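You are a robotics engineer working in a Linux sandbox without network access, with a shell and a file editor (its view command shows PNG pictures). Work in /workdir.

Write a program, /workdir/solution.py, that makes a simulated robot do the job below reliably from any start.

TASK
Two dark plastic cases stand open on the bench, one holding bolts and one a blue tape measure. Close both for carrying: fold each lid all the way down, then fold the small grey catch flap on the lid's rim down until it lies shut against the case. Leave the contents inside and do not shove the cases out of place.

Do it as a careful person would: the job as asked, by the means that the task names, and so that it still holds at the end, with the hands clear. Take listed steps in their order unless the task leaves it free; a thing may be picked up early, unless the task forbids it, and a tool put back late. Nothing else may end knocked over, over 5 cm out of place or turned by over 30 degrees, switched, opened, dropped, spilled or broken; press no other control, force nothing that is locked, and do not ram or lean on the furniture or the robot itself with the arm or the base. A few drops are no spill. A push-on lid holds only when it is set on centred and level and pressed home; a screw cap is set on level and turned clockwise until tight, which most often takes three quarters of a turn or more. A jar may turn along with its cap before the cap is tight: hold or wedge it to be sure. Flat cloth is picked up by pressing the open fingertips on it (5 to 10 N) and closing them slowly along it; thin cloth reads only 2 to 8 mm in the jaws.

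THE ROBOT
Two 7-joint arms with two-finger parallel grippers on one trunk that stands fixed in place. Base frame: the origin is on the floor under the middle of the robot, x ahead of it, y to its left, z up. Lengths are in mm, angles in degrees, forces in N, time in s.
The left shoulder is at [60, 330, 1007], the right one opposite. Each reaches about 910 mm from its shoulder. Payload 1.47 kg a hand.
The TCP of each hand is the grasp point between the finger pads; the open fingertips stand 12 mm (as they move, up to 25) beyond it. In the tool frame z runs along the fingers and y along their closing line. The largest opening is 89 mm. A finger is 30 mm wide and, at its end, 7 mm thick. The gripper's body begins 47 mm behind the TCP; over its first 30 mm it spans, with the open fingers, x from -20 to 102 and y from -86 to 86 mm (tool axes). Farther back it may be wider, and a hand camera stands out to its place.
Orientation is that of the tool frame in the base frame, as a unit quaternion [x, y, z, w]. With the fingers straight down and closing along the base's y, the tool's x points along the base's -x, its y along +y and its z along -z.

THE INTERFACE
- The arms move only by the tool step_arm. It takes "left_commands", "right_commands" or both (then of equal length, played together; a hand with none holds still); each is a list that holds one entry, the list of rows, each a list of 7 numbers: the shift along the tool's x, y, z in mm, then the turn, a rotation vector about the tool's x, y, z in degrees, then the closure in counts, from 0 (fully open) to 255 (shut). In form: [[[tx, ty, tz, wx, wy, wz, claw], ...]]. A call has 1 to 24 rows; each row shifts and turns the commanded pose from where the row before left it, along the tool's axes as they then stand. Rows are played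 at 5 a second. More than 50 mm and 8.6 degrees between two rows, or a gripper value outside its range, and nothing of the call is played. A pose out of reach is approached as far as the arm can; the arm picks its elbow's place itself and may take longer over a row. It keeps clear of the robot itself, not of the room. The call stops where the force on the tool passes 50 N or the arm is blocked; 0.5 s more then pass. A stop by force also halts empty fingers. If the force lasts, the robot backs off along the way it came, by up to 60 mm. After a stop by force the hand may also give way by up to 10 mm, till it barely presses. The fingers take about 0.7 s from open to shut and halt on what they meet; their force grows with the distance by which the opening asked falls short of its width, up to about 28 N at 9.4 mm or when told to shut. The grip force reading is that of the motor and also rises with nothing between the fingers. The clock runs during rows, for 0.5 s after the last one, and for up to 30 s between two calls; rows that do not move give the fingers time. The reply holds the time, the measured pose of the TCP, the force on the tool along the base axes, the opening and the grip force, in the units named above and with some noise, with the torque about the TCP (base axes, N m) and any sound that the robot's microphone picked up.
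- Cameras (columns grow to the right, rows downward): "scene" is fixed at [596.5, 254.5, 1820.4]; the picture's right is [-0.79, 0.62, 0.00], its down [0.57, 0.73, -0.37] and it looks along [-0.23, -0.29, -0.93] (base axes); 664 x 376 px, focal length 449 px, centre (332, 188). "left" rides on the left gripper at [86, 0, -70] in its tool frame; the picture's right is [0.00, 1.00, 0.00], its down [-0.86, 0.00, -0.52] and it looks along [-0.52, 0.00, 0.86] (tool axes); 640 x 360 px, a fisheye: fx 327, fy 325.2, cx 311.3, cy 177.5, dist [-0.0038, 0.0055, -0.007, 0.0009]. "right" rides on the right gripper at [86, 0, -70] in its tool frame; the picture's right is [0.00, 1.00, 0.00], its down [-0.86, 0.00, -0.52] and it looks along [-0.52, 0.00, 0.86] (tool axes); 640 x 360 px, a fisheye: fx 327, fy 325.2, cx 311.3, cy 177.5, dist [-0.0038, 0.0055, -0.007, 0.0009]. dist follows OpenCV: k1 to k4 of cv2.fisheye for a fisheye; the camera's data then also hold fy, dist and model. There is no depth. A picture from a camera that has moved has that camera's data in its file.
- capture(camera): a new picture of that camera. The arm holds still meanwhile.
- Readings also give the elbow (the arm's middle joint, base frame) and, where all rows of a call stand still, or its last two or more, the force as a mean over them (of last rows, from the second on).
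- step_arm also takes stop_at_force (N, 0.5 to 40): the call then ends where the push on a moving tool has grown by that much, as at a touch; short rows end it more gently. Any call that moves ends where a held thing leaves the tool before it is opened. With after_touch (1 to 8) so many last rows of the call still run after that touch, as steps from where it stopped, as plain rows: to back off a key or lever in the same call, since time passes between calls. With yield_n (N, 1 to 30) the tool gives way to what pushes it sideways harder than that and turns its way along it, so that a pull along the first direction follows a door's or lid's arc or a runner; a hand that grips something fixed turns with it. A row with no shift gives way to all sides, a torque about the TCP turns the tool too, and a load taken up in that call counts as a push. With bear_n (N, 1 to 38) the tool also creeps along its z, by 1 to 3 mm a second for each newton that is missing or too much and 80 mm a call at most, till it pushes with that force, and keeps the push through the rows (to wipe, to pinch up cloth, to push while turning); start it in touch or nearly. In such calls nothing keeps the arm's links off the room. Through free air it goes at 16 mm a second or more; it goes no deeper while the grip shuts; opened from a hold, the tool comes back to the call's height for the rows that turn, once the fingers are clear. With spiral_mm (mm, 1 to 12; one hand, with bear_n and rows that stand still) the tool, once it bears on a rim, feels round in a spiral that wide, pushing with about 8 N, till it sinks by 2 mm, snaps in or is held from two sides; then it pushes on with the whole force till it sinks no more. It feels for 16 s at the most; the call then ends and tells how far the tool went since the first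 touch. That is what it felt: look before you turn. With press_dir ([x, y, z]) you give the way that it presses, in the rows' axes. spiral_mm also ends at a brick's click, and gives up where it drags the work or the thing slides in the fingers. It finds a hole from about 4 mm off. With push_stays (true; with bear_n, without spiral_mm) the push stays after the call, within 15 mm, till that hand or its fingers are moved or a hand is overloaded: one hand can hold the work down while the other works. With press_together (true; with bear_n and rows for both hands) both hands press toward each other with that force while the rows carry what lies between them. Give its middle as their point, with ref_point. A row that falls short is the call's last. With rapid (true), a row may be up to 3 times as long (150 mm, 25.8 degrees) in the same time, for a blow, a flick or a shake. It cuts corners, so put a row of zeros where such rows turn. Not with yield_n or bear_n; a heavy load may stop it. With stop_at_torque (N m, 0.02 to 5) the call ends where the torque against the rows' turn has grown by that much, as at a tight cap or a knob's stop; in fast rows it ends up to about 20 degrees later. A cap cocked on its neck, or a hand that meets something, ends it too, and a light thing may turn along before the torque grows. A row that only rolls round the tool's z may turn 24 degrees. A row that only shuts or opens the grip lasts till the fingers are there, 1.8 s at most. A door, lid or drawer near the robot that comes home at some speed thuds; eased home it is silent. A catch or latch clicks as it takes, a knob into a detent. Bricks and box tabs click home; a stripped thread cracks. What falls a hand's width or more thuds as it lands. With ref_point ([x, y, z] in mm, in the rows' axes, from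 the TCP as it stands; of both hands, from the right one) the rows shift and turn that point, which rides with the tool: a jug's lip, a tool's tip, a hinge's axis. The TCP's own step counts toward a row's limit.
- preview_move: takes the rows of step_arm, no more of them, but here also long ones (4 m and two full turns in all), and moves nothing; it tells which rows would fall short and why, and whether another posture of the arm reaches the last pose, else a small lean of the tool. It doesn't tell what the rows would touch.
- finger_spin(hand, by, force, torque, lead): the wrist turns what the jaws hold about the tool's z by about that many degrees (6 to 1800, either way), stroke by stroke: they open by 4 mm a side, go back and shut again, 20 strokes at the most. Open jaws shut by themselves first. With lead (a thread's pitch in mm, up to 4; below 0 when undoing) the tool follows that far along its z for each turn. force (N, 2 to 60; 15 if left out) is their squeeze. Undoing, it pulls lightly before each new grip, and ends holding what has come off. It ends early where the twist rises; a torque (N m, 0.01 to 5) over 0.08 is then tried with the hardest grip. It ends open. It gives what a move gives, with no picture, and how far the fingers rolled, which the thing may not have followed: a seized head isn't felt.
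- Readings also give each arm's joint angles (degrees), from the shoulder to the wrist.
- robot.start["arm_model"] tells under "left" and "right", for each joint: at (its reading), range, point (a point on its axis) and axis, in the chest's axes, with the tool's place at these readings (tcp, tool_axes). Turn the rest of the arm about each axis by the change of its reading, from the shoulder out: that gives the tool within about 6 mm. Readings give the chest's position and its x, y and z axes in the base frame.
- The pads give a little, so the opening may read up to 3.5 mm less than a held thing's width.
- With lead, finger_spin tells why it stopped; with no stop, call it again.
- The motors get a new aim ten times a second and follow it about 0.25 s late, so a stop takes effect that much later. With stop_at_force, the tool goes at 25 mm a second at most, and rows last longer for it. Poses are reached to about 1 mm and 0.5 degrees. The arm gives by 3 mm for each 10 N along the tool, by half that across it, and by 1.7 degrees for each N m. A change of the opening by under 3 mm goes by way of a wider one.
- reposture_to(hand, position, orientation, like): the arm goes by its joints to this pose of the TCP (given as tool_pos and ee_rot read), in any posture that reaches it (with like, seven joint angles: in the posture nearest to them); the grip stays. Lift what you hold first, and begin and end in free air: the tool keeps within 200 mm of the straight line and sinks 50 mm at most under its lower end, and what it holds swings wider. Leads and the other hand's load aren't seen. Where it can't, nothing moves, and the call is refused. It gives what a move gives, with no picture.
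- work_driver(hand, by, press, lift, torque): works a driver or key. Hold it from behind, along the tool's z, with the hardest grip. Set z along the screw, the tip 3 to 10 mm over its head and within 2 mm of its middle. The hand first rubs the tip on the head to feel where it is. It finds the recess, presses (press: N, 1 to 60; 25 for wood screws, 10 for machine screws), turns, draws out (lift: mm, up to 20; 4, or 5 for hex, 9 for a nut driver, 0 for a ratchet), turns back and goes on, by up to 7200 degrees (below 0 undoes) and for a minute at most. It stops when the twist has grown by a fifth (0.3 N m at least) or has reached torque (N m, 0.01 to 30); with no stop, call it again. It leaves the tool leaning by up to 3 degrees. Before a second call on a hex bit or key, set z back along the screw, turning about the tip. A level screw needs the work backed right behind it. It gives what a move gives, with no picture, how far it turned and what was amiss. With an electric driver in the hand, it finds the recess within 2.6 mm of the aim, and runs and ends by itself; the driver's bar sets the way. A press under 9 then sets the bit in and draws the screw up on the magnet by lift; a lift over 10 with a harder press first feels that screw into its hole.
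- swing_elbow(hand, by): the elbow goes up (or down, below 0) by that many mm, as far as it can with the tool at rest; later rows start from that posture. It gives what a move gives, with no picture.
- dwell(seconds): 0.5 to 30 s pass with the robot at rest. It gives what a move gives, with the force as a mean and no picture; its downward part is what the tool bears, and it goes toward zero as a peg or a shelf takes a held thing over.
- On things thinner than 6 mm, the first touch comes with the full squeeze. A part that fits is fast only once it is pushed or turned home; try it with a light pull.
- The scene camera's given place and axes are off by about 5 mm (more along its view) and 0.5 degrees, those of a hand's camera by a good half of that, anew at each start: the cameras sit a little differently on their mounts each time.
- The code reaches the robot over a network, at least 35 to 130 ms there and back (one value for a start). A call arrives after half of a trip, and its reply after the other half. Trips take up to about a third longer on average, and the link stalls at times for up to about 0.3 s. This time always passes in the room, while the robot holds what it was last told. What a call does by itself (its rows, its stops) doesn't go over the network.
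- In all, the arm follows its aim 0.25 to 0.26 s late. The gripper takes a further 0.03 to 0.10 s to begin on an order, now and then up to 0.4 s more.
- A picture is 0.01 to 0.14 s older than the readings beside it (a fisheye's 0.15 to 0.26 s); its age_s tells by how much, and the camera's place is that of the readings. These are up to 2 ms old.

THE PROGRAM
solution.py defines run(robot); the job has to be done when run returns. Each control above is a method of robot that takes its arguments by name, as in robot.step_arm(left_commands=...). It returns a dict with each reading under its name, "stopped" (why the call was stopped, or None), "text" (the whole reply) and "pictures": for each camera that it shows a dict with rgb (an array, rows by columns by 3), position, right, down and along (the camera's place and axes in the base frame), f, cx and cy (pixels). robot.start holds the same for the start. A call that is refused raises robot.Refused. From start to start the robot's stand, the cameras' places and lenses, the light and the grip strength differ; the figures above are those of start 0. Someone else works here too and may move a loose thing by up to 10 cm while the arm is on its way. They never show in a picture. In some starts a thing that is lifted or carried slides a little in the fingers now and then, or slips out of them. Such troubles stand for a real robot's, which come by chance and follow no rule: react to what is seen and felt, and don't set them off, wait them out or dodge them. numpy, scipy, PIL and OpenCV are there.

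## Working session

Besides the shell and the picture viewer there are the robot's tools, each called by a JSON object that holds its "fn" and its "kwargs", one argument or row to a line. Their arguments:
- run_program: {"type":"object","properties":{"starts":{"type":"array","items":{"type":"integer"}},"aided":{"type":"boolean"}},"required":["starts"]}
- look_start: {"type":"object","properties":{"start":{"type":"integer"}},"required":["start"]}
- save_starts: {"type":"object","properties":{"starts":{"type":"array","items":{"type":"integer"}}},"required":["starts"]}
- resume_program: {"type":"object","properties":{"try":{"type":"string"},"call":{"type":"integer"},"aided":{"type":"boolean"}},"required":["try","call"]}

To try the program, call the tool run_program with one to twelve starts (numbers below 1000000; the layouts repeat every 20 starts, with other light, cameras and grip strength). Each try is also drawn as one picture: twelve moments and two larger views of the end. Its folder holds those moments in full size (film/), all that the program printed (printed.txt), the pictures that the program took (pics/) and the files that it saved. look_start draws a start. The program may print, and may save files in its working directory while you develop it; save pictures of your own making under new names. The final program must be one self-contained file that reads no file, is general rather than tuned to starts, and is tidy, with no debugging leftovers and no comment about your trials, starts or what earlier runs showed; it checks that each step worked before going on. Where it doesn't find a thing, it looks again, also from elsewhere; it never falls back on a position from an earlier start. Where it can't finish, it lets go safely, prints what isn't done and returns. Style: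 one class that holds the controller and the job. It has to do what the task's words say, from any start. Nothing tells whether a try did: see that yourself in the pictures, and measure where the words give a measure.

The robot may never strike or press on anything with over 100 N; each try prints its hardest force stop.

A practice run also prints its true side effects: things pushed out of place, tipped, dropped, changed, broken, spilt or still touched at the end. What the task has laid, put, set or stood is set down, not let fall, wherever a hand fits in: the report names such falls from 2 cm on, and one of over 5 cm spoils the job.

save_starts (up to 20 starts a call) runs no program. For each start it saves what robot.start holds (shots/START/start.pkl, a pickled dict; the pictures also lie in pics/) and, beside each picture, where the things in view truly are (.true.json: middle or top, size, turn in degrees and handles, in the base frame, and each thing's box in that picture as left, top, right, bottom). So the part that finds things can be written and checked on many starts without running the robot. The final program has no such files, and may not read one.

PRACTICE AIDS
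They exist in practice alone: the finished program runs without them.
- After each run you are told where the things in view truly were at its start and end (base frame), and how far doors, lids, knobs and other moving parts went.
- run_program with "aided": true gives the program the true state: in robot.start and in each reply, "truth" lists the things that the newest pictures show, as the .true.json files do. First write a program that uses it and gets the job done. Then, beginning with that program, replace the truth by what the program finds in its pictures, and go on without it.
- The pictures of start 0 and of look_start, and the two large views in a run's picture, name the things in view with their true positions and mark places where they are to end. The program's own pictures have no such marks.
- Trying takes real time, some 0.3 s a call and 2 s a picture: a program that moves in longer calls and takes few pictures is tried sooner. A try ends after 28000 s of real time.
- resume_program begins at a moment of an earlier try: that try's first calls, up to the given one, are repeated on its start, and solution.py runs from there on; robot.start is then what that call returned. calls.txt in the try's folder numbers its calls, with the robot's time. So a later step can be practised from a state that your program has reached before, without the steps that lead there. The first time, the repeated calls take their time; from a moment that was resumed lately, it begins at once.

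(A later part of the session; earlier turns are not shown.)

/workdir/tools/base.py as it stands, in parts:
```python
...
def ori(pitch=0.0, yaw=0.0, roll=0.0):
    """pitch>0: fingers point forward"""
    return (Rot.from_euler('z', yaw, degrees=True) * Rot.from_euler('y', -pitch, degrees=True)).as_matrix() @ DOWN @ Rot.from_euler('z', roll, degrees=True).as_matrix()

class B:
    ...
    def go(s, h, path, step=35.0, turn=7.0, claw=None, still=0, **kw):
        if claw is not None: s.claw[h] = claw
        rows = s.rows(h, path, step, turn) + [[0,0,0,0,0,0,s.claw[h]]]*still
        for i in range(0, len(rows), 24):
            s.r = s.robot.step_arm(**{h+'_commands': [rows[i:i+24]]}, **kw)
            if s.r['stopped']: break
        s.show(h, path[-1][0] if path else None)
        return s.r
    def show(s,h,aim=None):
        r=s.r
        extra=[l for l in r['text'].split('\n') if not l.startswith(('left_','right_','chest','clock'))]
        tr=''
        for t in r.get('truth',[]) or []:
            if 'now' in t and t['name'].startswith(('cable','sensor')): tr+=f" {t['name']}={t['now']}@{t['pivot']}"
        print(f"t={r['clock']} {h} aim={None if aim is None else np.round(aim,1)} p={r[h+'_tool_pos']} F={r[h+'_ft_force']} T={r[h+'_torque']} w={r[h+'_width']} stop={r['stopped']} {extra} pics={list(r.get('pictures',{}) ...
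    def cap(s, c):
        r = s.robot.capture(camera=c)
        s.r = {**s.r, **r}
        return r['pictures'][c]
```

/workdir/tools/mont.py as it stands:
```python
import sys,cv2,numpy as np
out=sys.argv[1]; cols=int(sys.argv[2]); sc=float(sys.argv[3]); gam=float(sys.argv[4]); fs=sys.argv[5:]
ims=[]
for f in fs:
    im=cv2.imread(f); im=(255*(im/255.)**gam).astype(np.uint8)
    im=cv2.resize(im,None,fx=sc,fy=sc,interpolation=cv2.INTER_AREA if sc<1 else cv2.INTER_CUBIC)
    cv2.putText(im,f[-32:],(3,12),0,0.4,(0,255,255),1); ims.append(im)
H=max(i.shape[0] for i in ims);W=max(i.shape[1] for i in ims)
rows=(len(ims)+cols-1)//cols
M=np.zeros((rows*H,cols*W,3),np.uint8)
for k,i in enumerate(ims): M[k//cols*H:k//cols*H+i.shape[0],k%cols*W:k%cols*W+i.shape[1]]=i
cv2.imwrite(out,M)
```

View /workdir/runs/002_start0/film.png

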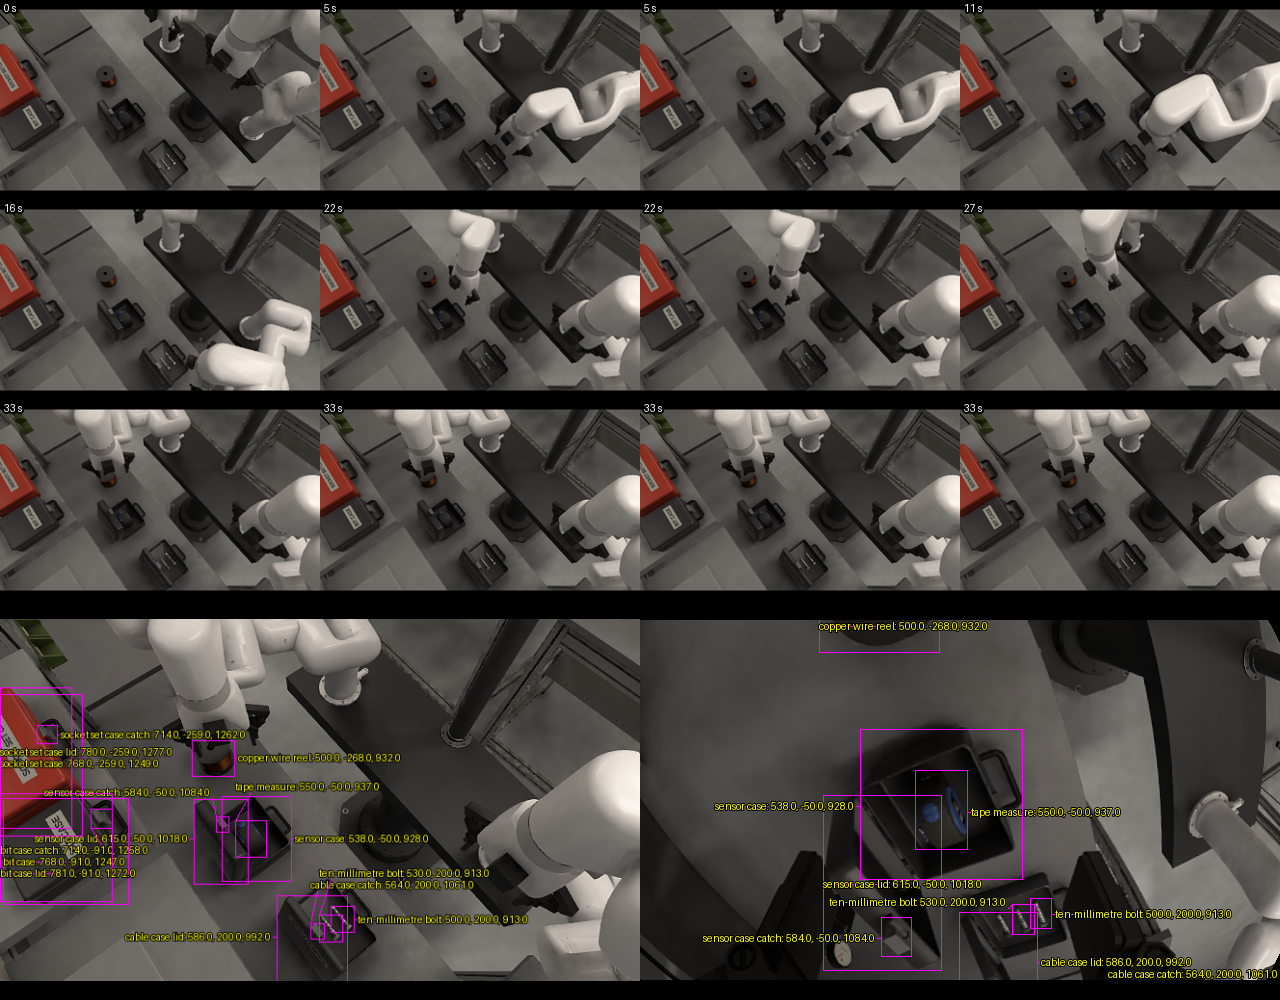

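```bash
cd /workdir; P=runs/002_start0/pics; python3 tools/mont.py viz/a.png 2 1.4 0.6 $P/003_left.png $P/006_left.png $P/008_left.png $P/010_left.png $P/014_left.png $P/031_right.png;  python3 tools/mont.py viz/b.png 2 1.4 0.6 $P/020_right.png $P/023_right.png $P/025_right.png $P/027_right.png
```

```text
(no output)
```

View /workdir/viz/a.png

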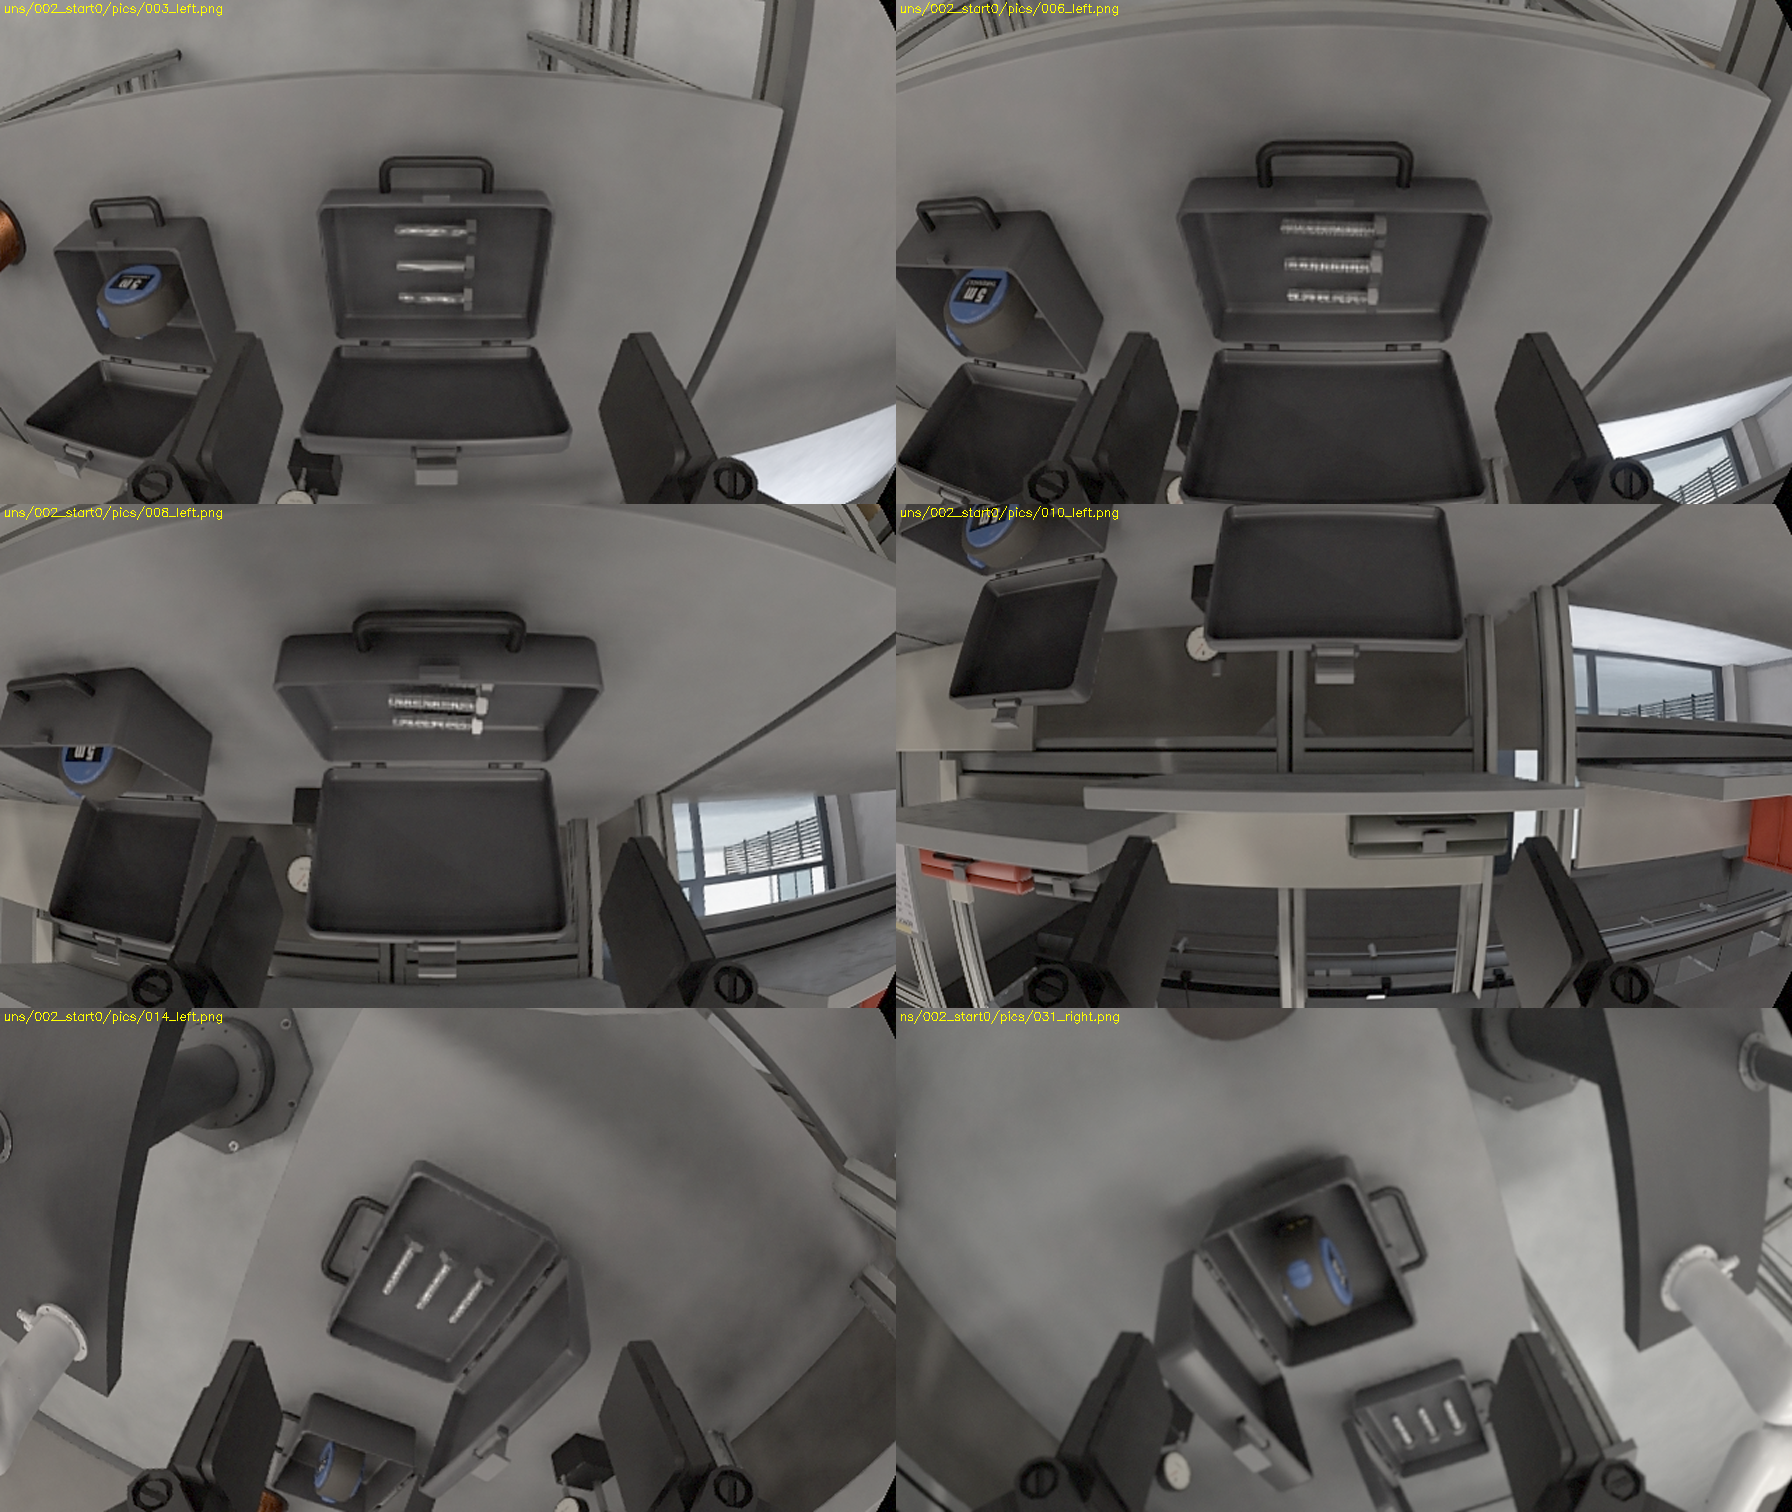

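View /workdir/viz/b.png

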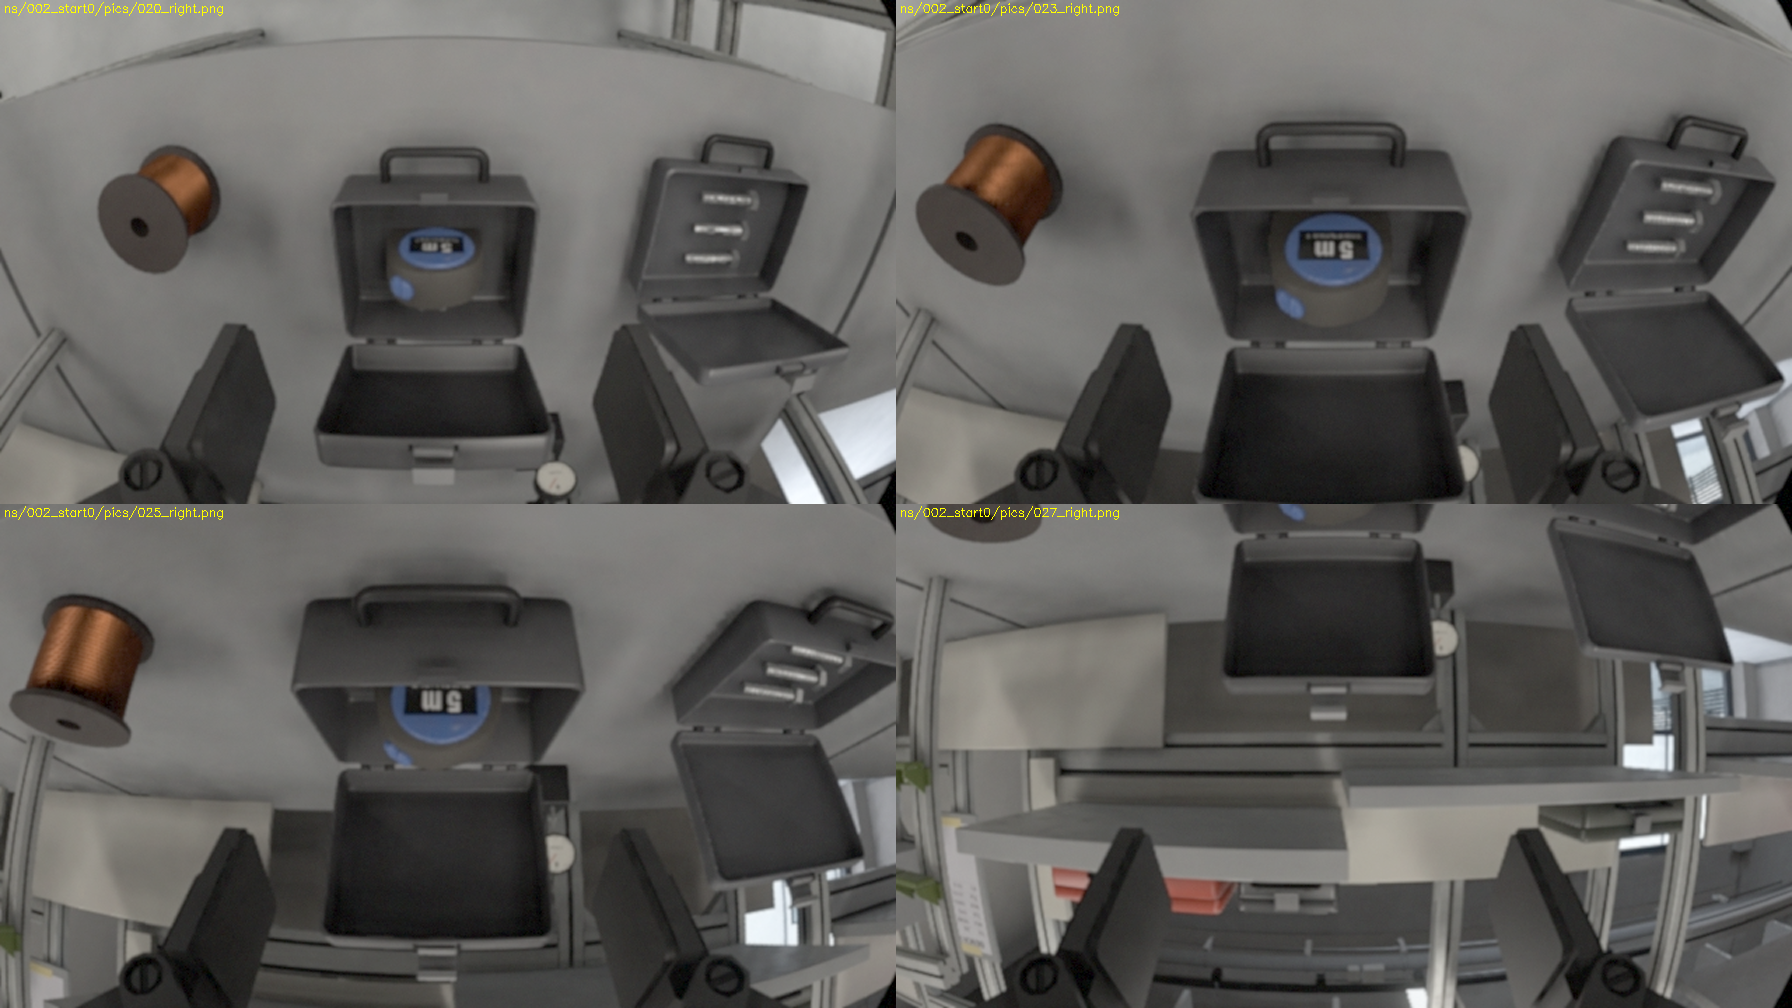

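```bash
cd /workdir; cat > tools/cam.py <<'E'
import json,numpy as np,cv2
def load(p):
    d=json.load(open(p+'.json'))
    for k in('position','right','down','along'): d[k]=np.array(d[k],float)
    d['rgb']=cv2.imread(p+'.png')[:,:,::-1].copy()
    return d
def project(c,P):
    P=np.asarray(P,float)-c['position']
    x,y,z=P@c['right'],P@c['down'],P@c['along']
    if c.get('model')=='fisheye':
        r=np.hypot(x,y)+1e-9; t=np.arctan2(r,z); k=c['dist']
        td=t*(1+k[0]*t**2+k[1]*t**4+k[2]*t**6+k[3]*t**8)
        return np.stack([c['cx']+c['f']*td*x/r,c['cy']+c['fy']*td*y/r],-1)
    return np.stack([c['cx']+c['f']*x/z,c['cy']+c['f']*y/z],-1)
def ray(c,u,v):
    x=(u-c['cx'])/c['f'];y=(v-c['cy'])/c.get('fy',c['f'])
    if c.get('model')=='fisheye':
        td=np.hypot(x,y)+1e-12;t=td;k=c['dist']
        for _ in range(8): t=td/(1+k[0]*t**2+k[1]*t**4+k[2]*t**6+k[3]*t**8)
        d=np.array([np.sin(t)*x/td,np.sin(t)*y/td,np.cos(t)])
    else: d=np.array([x,y,1.]);d/=np.linalg.norm(d)
    return d[0]*c['right']+d[1]*c['down']+d[2]*c['along']
def onplane(c,u,v,axis,val):
    d=ray(c,u,v);return c['position']+d*(val-c['position'][axis])/d[axis]
def ortho(c,origin,ex,ey,nx,ny,s):
    """picture of a plane"""
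    g=np.stack(np.meshgrid(np.arange(nx*s)/s,np.arange(ny*s)/s),-1)
    P=np.array(origin,float)+g[...,:1]*np.array(ex,float)+g[...,1:]*np.array(ey,float)
    uv=project(c,P).astype(np.float32)
    return cv2.remap(c['rgb'],uv[...,0],uv[...,1],cv2.INTER_CUBIC)
E
cat > tools/t1.py <<'E'
import sys;sys.path.insert(0,'tools')
from cam import *
ims=[]
for s,z in((4,1231),(4,1166),(3,1166),(19,1166)):
    c=load(f'shots/{s}/pics/000_scene')
    im=ortho(c,(300,-600,z),(0,1,0),(1,0,0),1300,650,0.7)[:,:,::-1].copy()
    for x in range(300,950,50):
        cv2.line(im,(0,int((x-300)*.7)),(1000,int((x-300)*.7)),(0,255,255),1) if x in(650,700) else None
        cv2.putText(im,str(x),(0,int((x-300)*.7)),0,.4,(0,255,255))
    for y in range(-500,700,100): cv2.putText(im,'|'+str(y),(int((y+600)*.7),12),0,.4,(0,255,255))
    ims.append(im)
cv2.imwrite('viz/a.png',np.vstack([np.hstack(ims[:2]),np.hstack(ims[2:])]))
c=load('runs/002_start0/pics/010_left'); c2=load('runs/002_start0/pics/027_right')
for u,v in[(1340,787),(1340,807)]: print(onplane(c,(u-896)/1.4,(v-504)/1.4,0,670))
for u,v in[(1300,850),(1300,880),(1400,785),(1400,805)]: print(onplane(c2,(u-896)/1.4,(v-504)/1.4,0,670))
E
python3 tools/t1.py
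```

```text
[ 670.          205.711631   1144.63838129]
[ 670.          205.73639552 1161.29088973]
[ 670.          -76.39757789 1199.4691871 ]
[ 670.          -76.78241061 1226.01179193]
[ 670.            6.57695423 1144.79589134]
[ 670.            6.75568476 1161.57441544]
```

View /workdir/viz/a.png

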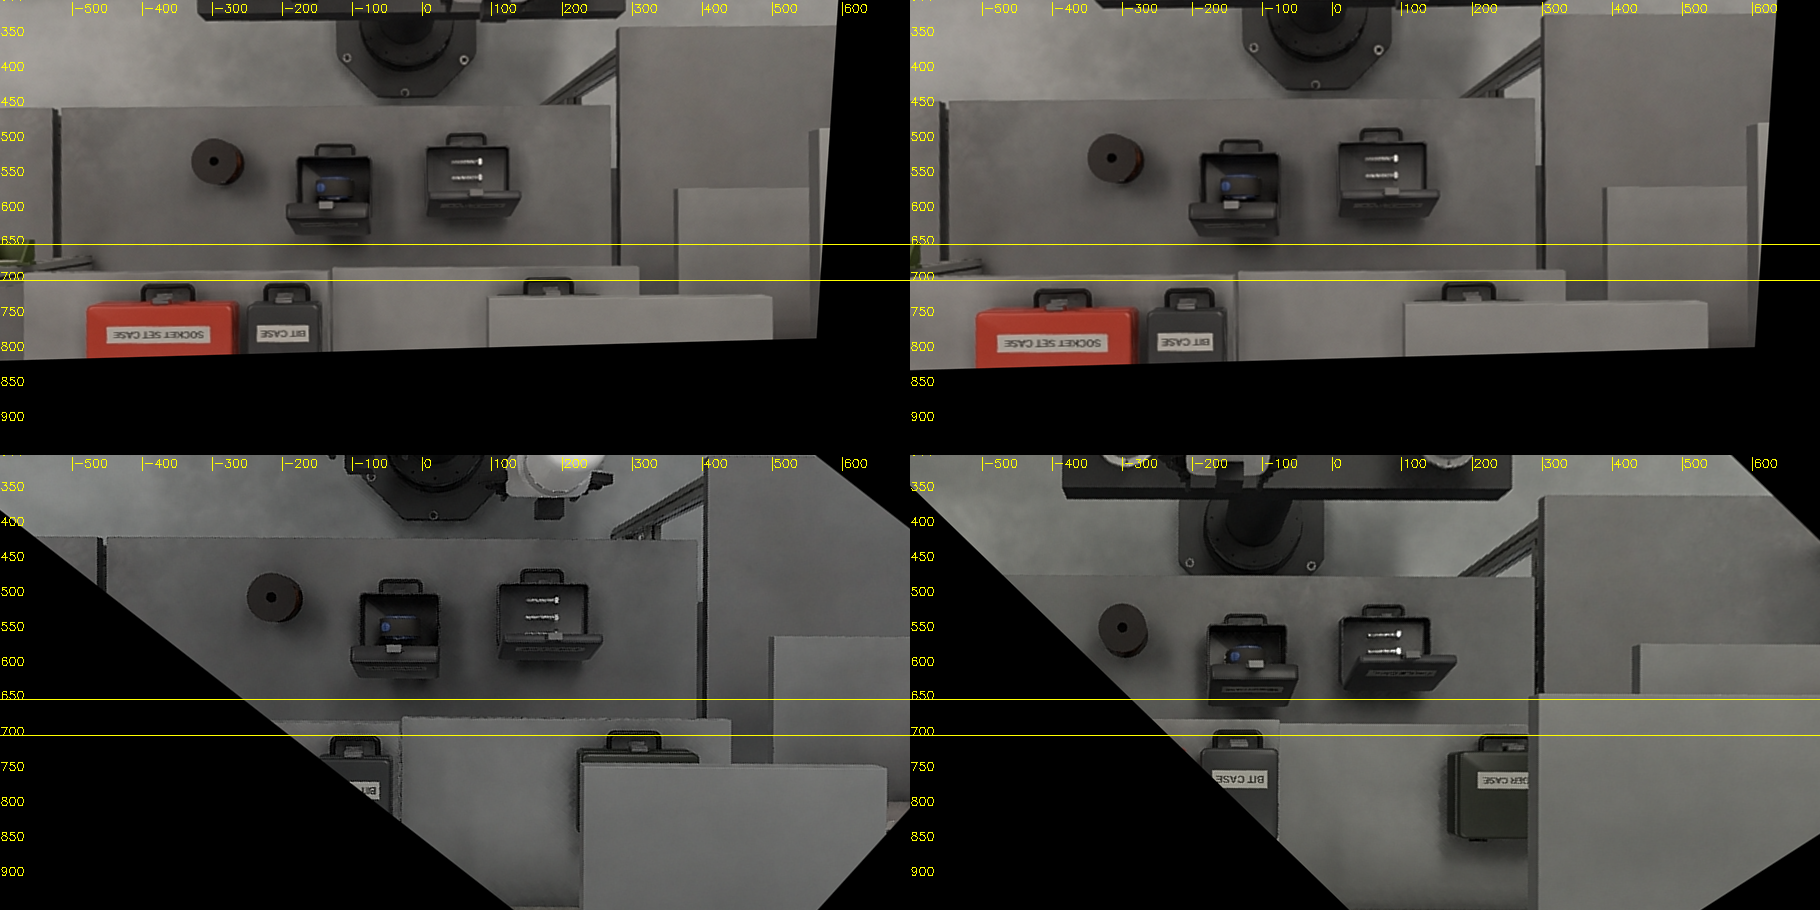

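```bash
cd /workdir; python3 - <<'E'
import re
s=open('tools/base.py').read()
s=s.replace("""if not l.startswith(('left_','right_','chest','clock'))]""","""if not l.startswith(('left_','right_','chest','clock','left joints','right joints'))]""")
s=s.replace("""if 'now' in t and t['name'].startswith(('cable','sensor')): tr+=f" {t['name']}={t['now']}@{t['pivot']}\"""","""if 'now' in t and t['name'].startswith('cable' if h=='left' else 'sensor'): tr+=f" {t['name'].split()[-1]}={t['now']}@{[int(v) for v in t['pivot']]}\"""")
s=s.replace(""" pics={list(r.get('pictures',{}))}""","").replace(""" T={r[h+'_torque']}""","").replace("stop={r['stopped']} {extra}","{r['stopped'] or ''} {extra or ''}")
open('tools/base.py','w').write(s)
E
cat > tools/e2.py <<'E'
def run(robot):
    b=B(robot)
    b.go('right',[((330,-250,1250),ori(0))])
    for claw,pit in((0,0),(80,0),(160,0),(255,0),(255,20),(80,20)):
        b.go('left',[((420,60,990),ori(pit))],claw=claw,still=3)
        b.go('left',[((420,60,945),ori(pit))])
        b.go('left',[((420,60,900),ori(pit))],step=2,stop_at_force=3)
        b.go('left',[],still=3)
    b.go('left',[((420,60,1100),ori(10))],claw=80)
E
cat tools/base.py tools/e2.py > solution.py
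```

```text
(no output)
```

{"fn": "run_program", "kwargs": {
  "starts": [0],
  "aided": true
}}

```text
start 0: the program ran to its end; ended at 48 s after 26 calls; force stops 0; side effects: none; picture: runs/003_start0/film.png
truly, at the start (base frame, mm): cable case lid middle [586.0, 200.0, 992.0], turned to 73.9 degrees (shut 0.0, open 110.0); cable case catch middle [564.0, 200.0, 1061.0], turned to 90.0 degrees (shut 0.0, open 90.0); sensor case lid middle [615.0, -50.0, 1018.0], turned to 74.0 degrees (shut 0.0, open 110.0); sensor case catch middle [584.0, -50.0, 1084.0], turned to 90.0 degrees (shut 0.0, open 90.0); bit case catch middle [714.0, -91.0, 1258.0], turned to -0.0 degrees (shut 0.0, open 90.0); tape measure middle [550.0, -50.0, 937.0], turned -90.0 degrees; copper wire reel middle [500.0, -268.0, 932.0], turned -90.0 degrees; sensor case middle [538.0, -50.0, 928.0], turned -90.0 degrees; socket set case catch middle [714.0, -259.0, 1262.0], turned to -0.0 degrees (shut 0.0, open 90.0)
truly, at the end (base frame, mm): cable case lid middle [586.0, 200.0, 992.0], turned to 73.9 degrees (shut 0.0, open 110.0); cable case catch middle [564.0, 200.0, 1061.0], turned to 90.0 degrees (shut 0.0, open 90.0); sensor case lid middle [615.0, -50.0, 1018.0], turned to 74.0 degrees (shut 0.0, open 110.0); sensor case catch middle [584.0, -50.0, 1084.0], turned to 90.0 degrees (shut 0.0, open 90.0); tape measure middle [550.0, -50.0, 937.0], turned -90.0 degrees; sensor case middle [538.0, -50.0, 928.0], turned -90.0 degrees; ten-millimetre bolt middle [500.0, 200.0, 913.0], turned -90.0 degrees; cable case middle [518.0, 200.0, 917.0], turned -90.0 degrees; ten-millimetre bolt middle [530.0, 200.0, 913.0], turned -90.0 degrees; ten-millimetre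 bolt middle [560.0, 200.0, 913.0], turned -90.0 degrees; copper wire reel middle [500.0, -268.0, 932.0], turned -90.0 degrees; bit case catch middle [714.0, -91.0, 1258.0], turned to -0.0 degrees (shut 0.0, open 90.0); socket set case catch middle [714.0, -259.0, 1262.0], turned to -0.0 degrees (shut 0.0, open 90.0); charger case catch middle [714.0, 295.0, 1197.0], turned to -0.0 degrees (shut 0.0, open 90.0); dial gauge stand middle [791.0, 65.0, 962.0], turned -90.0 degrees; bit case middle [768.0, -91.0, 1247.0], turned -90.0 degrees
truly, parts that move: cable case lid turns from 0 (shut) to 110 (open) degrees: 73.9 at the start, 73.9 to 73.9 on the way, 73.9 at the end; cable case catch turns from 0 (shut) to 90 (open) degrees: 90 at the start, 90 to 90 on the way, 90 at the end; sensor case lid turns from 0 (shut) to 110 (open) degrees: 74 at the start, 74 to 74 on the way, 74 at the end; sensor case catch turns from 0 (shut) to 90 (open) degrees: 90 at the start, 90 to 90 on the way, 90 at the end; bit case catch turns from 0 (shut) to 90 (open) degrees: -0 at the start, -0 to -0 on the way, -0 at the end; socket set case catch turns from 0 (shut) to 90 (open) degrees: -0 at the start, -0 to -0 on the way, -0 at the end; charger case catch turns from 0 (shut) to 90 (open) degrees: -0 at the start, -0 to -0 on the way, -0 at the end
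2, -0.4] w=0.0   lid=73.9@[592, 200, 930] catch=90.0@[564, 200, 1052]
t=31.6 left aim=[420  60 900] p=[420.4, 59.5, 924.3] F=[-0.5, -0.7, -0.1] w=0.0 stopped in row 12 (left hand): the force on the tool changed by as much as was asked; the commanded pose now lies on the row's line, as far along as the tool got ["stopped in row 12 (left hand): the force on the tool changed by as much as was asked; the commanded pose now lies on the row's line, as far along as the tool got"] lid=73.9@[592, 200, 930] catch=90.0@[564, 200, 1052]
t=32.9 left aim=None p=[420.4, 59.6, 924.3] F=[-0.1, -0.9, -0.1] w=0.0   lid=73.9@[592, 200, 930] catch=90.0@[564, 200, 1052]
t=34.6 left aim=[420  60 990] p=[419.7, 59.9, 990.5] F=[0.5, -0.4, -0.2] w=0.0   lid=73.9@[592, 200, 930] catch=90.0@[564, 200, 1052]
t=35.6 left aim=[420  60 945] p=[420.5, 60.1, 945.4] F=[0.7, 0.1, 0.0] w=0.0   lid=73.9@[592, 200, 930] catch=90.0@[564, 200, 1052]
t=38.5 left aim=[420  60 900] p=[419.9, 60.0, 928.1] F=[-0.5, 0.5, 0.0] w=0.0 stopped in row 11 (left hand): the force on the tool changed by as much as was asked; the commanded pose now lies on the row's line, as far along as the tool got ["stopped in row 11 (left hand): the force on the tool changed by as much as was asked; the commanded pose now lies on the row's line, as far along as the tool got"] lid=73.9@[592, 200, 930] catch=90.0@[564, 200, 1052]
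t=39.7 left aim=None p=[420.0, 59.9, 928.1] F=[-0.2, -0.1, 0.9] w=0.0   lid=73.9@[592, 200, 930] catch=90.0@[564, 200, 1052]
t=41.2 left aim=[420  60 990] p=[420.1, 59.4, 989.4] F=[0.5, 0.4, -0.5] w=61.0   lid=73.9@[592, 200, 930] catch=90.0@[564, 200, 1052]
t=42.2 left aim=[420  60 945] p=[420.2, 60.2, 945.5] F=[-0.4, -0.2, -0.2] w=61.0   lid=73.9@[592, 200, 930] catch=90.0@[564, 200, 1052]
t=45.3 left aim=[420  60 900] p=[419.4, 60.5, 924.8] F=[-0.9, 0.6, 0.9] w=61.0 stopped in row 13 (left hand): the force on the tool changed by as much as was asked; the commanded pose now lies on the row's line, as far along as the tool got ["stopped in row 13 (left hand): the force on the tool changed by as much as was asked; the commanded pose now lies on the row's line, as far along as the tool got"] lid=73.9@[592, 200, 930] catch=90.0@[564, 200, 1052]
t=46.5 left aim=None p=[419.4, 60.5, 924.8] F=[-0.4, 1.1, 0.6] w=61.0   lid=73.9@[592, 200, 930] catch=90.0@[564, 200, 1052]
t=48.3 left aim=[ 420   60 1100] p=[421.1, 60.3, 1099.8] F=[0.0, -1.0, 1.0] w=61.0   lid=73.9@[592, 200, 930] catch=90.0@[564, 200, 1052]
```

```bash
cd /workdir; grep None runs/003_start0/printed.txt | cut -c1-90; python3 - <<'E'
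s=open('tools/base.py').read()
s=s.replace("""{r['stopped'] or ''} {extra or ''}{tr}")""","""{(r['stopped'] or '')[:24]} {[e for e in extra if not e.startswith('stopped')] or ''}{tr}", file=LOG, flush=True)""")
s=s.replace("DOWN =","LOG = open('log.txt','w')\nDOWN =")
open('tools/base.py','w').write(s)
E
tail -12 tools/base.py
```

```text
t=11.6 left aim=None p=[419.4, 60.4, 912.5] F=[0.7, -0.3, 1.0] w=88.8   lid=73.9@[592, 200
t=19.1 left aim=None p=[419.3, 59.6, 921.2] F=[0.4, -0.4, -0.1] w=60.9   lid=73.9@[592, 20
t=25.9 left aim=None p=[419.4, 59.5, 924.8] F=[-0.9, 0.8, 0.2] w=33.0   lid=73.9@[592, 200
t=32.9 left aim=None p=[420.4, 59.6, 924.3] F=[-0.1, -0.9, -0.1] w=0.0   lid=73.9@[592, 20
t=39.7 left aim=None p=[420.0, 59.9, 928.1] F=[-0.2, -0.1, 0.9] w=0.0   lid=73.9@[592, 200
t=46.5 left aim=None p=[419.4, 60.5, 924.8] F=[-0.4, 1.1, 0.6] w=61.0   lid=73.9@[592, 200
        return s.r
    def show(s,h,aim=None):
        r=s.r
        extra=[l for l in r['text'].split('\n') if not l.startswith(('left_','right_','chest','clock','left joints','right joints'))]
        tr=''
        for t in r.get('truth',[]) or []:
            if 'now' in t and t['name'].startswith('cable' if h=='left' else 'sensor'): tr+=f" {t['name'].split()[-1]}={t['now']}@{[int(v) for v in t['pivot']]}"
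        print(f"t={r['clock']} {h} aim={None if aim is None else np.round(aim,1)} p={r[h+'_tool_pos']} F={r[h+'_ft_force']} w={r[h+'_width']} {(r['stopped'] or '')[:24]} {[e for e in extra if not e.startswith('stopped')] or ''}{tr}", file=LOG, flush=True)
    def cap(s, c):
        r = s.robot.capture(camera=c)
        s.r = {**s.r, **r}
        return r['pictures'][c]
```

```bash
cd /workdir; cat > tools/e3.py <<'E'
def tipz(claw): return float(np.interp(claw,[0,80,160,255],[12.5,21.2,24.8,24.3]))
def at(corner,pit,claw,side=15):
    R=ori(pit); return (np.array(corner,float)-R@np.array([side,0,tipz(claw)]),R)
def lidpt(H,a,u,v):
    a=np.radians(a); return np.array(H,float)+u*np.array([-np.cos(a),0,np.sin(a)])+v*np.array([np.sin(a),0,np.cos(a)])
def run(robot):
    b=B(robot)
    b.go('right',[((330,-250,1250),ori(0))])
    for h,H,T in(('left',(592,200,930),23),('right',(612,-50,953),38)):
        pit=15;cl=80
        b.go(h,[at((480,H[1],H[2]+180),pit,cl)],claw=cl)
        b.go(h,[at(lidpt(H,74,160,T+12),pit,cl)])
        b.go(h,[at(lidpt(H,74,105,T+12),pit,cl)],step=15,stop_at_force=4)
        b.cap(h);b.cap('scene')
        for a in list(range(74,4,-6))+[4,2,0,-1,-2,-3]:
            b.go(h,[at(lidpt(H,a,105,T),pit,cl)],step=4,still=3,stop_at_force=8)
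            if b.r['stopped']: break
        b.go(h,[at(lidpt(H,0,105,T+60),pit,cl)],claw=cl)
        x=H[0]-125;y=H[1];z=H[2]
        b.go(h,[((x-20,y,z+90),ori(0))],claw=0); b.cap(h)
        b.go(h,[((x-20,y,z+60),ori(-10))],claw=0); b.cap(h)
        b.go(h,[((x-40,y,z+50),ori(20))],claw=0); b.cap(h)
        sg=1 if h=='left' else -1
        b.go(h,[((x,y-sg*20,z+75),ori(0,0))])
        b.go(h,[((x,y-sg*20,z+75),ori(0,sg*90))],claw=0); b.cap(h)
        b.go(h,[((x-10,y-sg*20,z+55),ori(25,sg*90))],claw=0); b.cap(h)
        b.go(h,[((x,y,z+120),ori(0,0))])
        b.go(h,[((330,sg*280,1250),ori(0))])
    b.cap('scene')
E
cat tools/base.py tools/e3.py > solution.py
```

```text
(no output)
```

{"fn": "run_program", "kwargs": {
  "starts": [0],
  "aided": true
}}

```text
start 0: the program ran to its end; ended at 114 s after 76 calls; force stops 0; side effects: none; picture: runs/004_start0/film.png
truly, at the start (base frame, mm): cable case lid middle [586.0, 200.0, 992.0], turned to 73.9 degrees (shut 0.0, open 110.0); cable case catch middle [564.0, 200.0, 1061.0], turned to 90.0 degrees (shut 0.0, open 90.0); sensor case lid middle [615.0, -50.0, 1018.0], turned to 74.0 degrees (shut 0.0, open 110.0); sensor case catch middle [584.0, -50.0, 1084.0], turned to 90.0 degrees (shut 0.0, open 90.0); bit case catch middle [714.0, -91.0, 1258.0], turned to -0.0 degrees (shut 0.0, open 90.0); tape measure middle [550.0, -50.0, 937.0], turned -90.0 degrees; copper wire reel middle [500.0, -268.0, 932.0], turned -90.0 degrees; sensor case middle [538.0, -50.0, 928.0], turned -90.0 degrees; socket set case catch middle [714.0, -259.0, 1262.0], turned to -0.0 degrees (shut 0.0, open 90.0)
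truly, at the end (base frame, mm): cable case lid middle [530.0, 200.0, 941.0], turned to -0.0 degrees (shut 0.0, open 110.0); cable case catch middle [458.0, 200.0, 939.0], turned to 89.9 degrees (shut 0.0, open 90.0); sensor case lid middle [550.0, -50.0, 973.0], turned to -0.0 degrees (shut 0.0, open 110.0); sensor case catch middle [478.0, -50.0, 962.0], turned to 89.9 degrees (shut 0.0, open 90.0); copper wire reel middle [500.0, -268.0, 932.0], turned -90.0 degrees; socket set case catch middle [714.0, -259.0, 1262.0], turned to -0.0 degrees (shut 0.0, open 90.0); charger case catch middle [714.0, 295.0, 1197.0], turned to -0.0 degrees (shut 0.0, open 90.0); cable case middle [518.0, 200.0, 917.0], turned -90.0 degrees; bit case catch middle [714.0, -91.0, 1258.0], turned to -0.0 degrees (shut 0.0, open 90.0); socket set case middle [768.0, -259.0, 1249.0], turned -90.0 degrees
truly, parts that move: cable case lid turns from 0 (shut) to 110 (open) degrees: 73.9 at the start, -0 to 73.9 on the way, -0 at the end; cable case catch turns from 0 (shut) to 90 (open) degrees: 90 at the start, 89.9 to 90 on the way, 89.9 at the end; sensor case lid turns from 0 (shut) to 110 (open) degrees: 74 at the start, -0 to 74 on the way, -0 at the end; sensor case catch turns from 0 (shut) to 90 (open) degrees: 90 at the start, 89.9 to 90 on the way, 89.9 at the end; bit case catch turns from 0 (shut) to 90 (open) degrees: -0 at the start, -0 to -0 on the way, -0 at the end; socket set case catch turns from 0 (shut) to 90 (open) degrees: -0 at the start, -0 to -0 on the way, -0 at the end; charger case catch turns from 0 (shut) to 90 (open) degrees: -0 at the start, -0 to -0 on the way, -0 at the end; charger case lid turns from 0 (shut) to 110 (open) degrees: -0 at the start, -0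 to -0 on the way, -0 at the end
```

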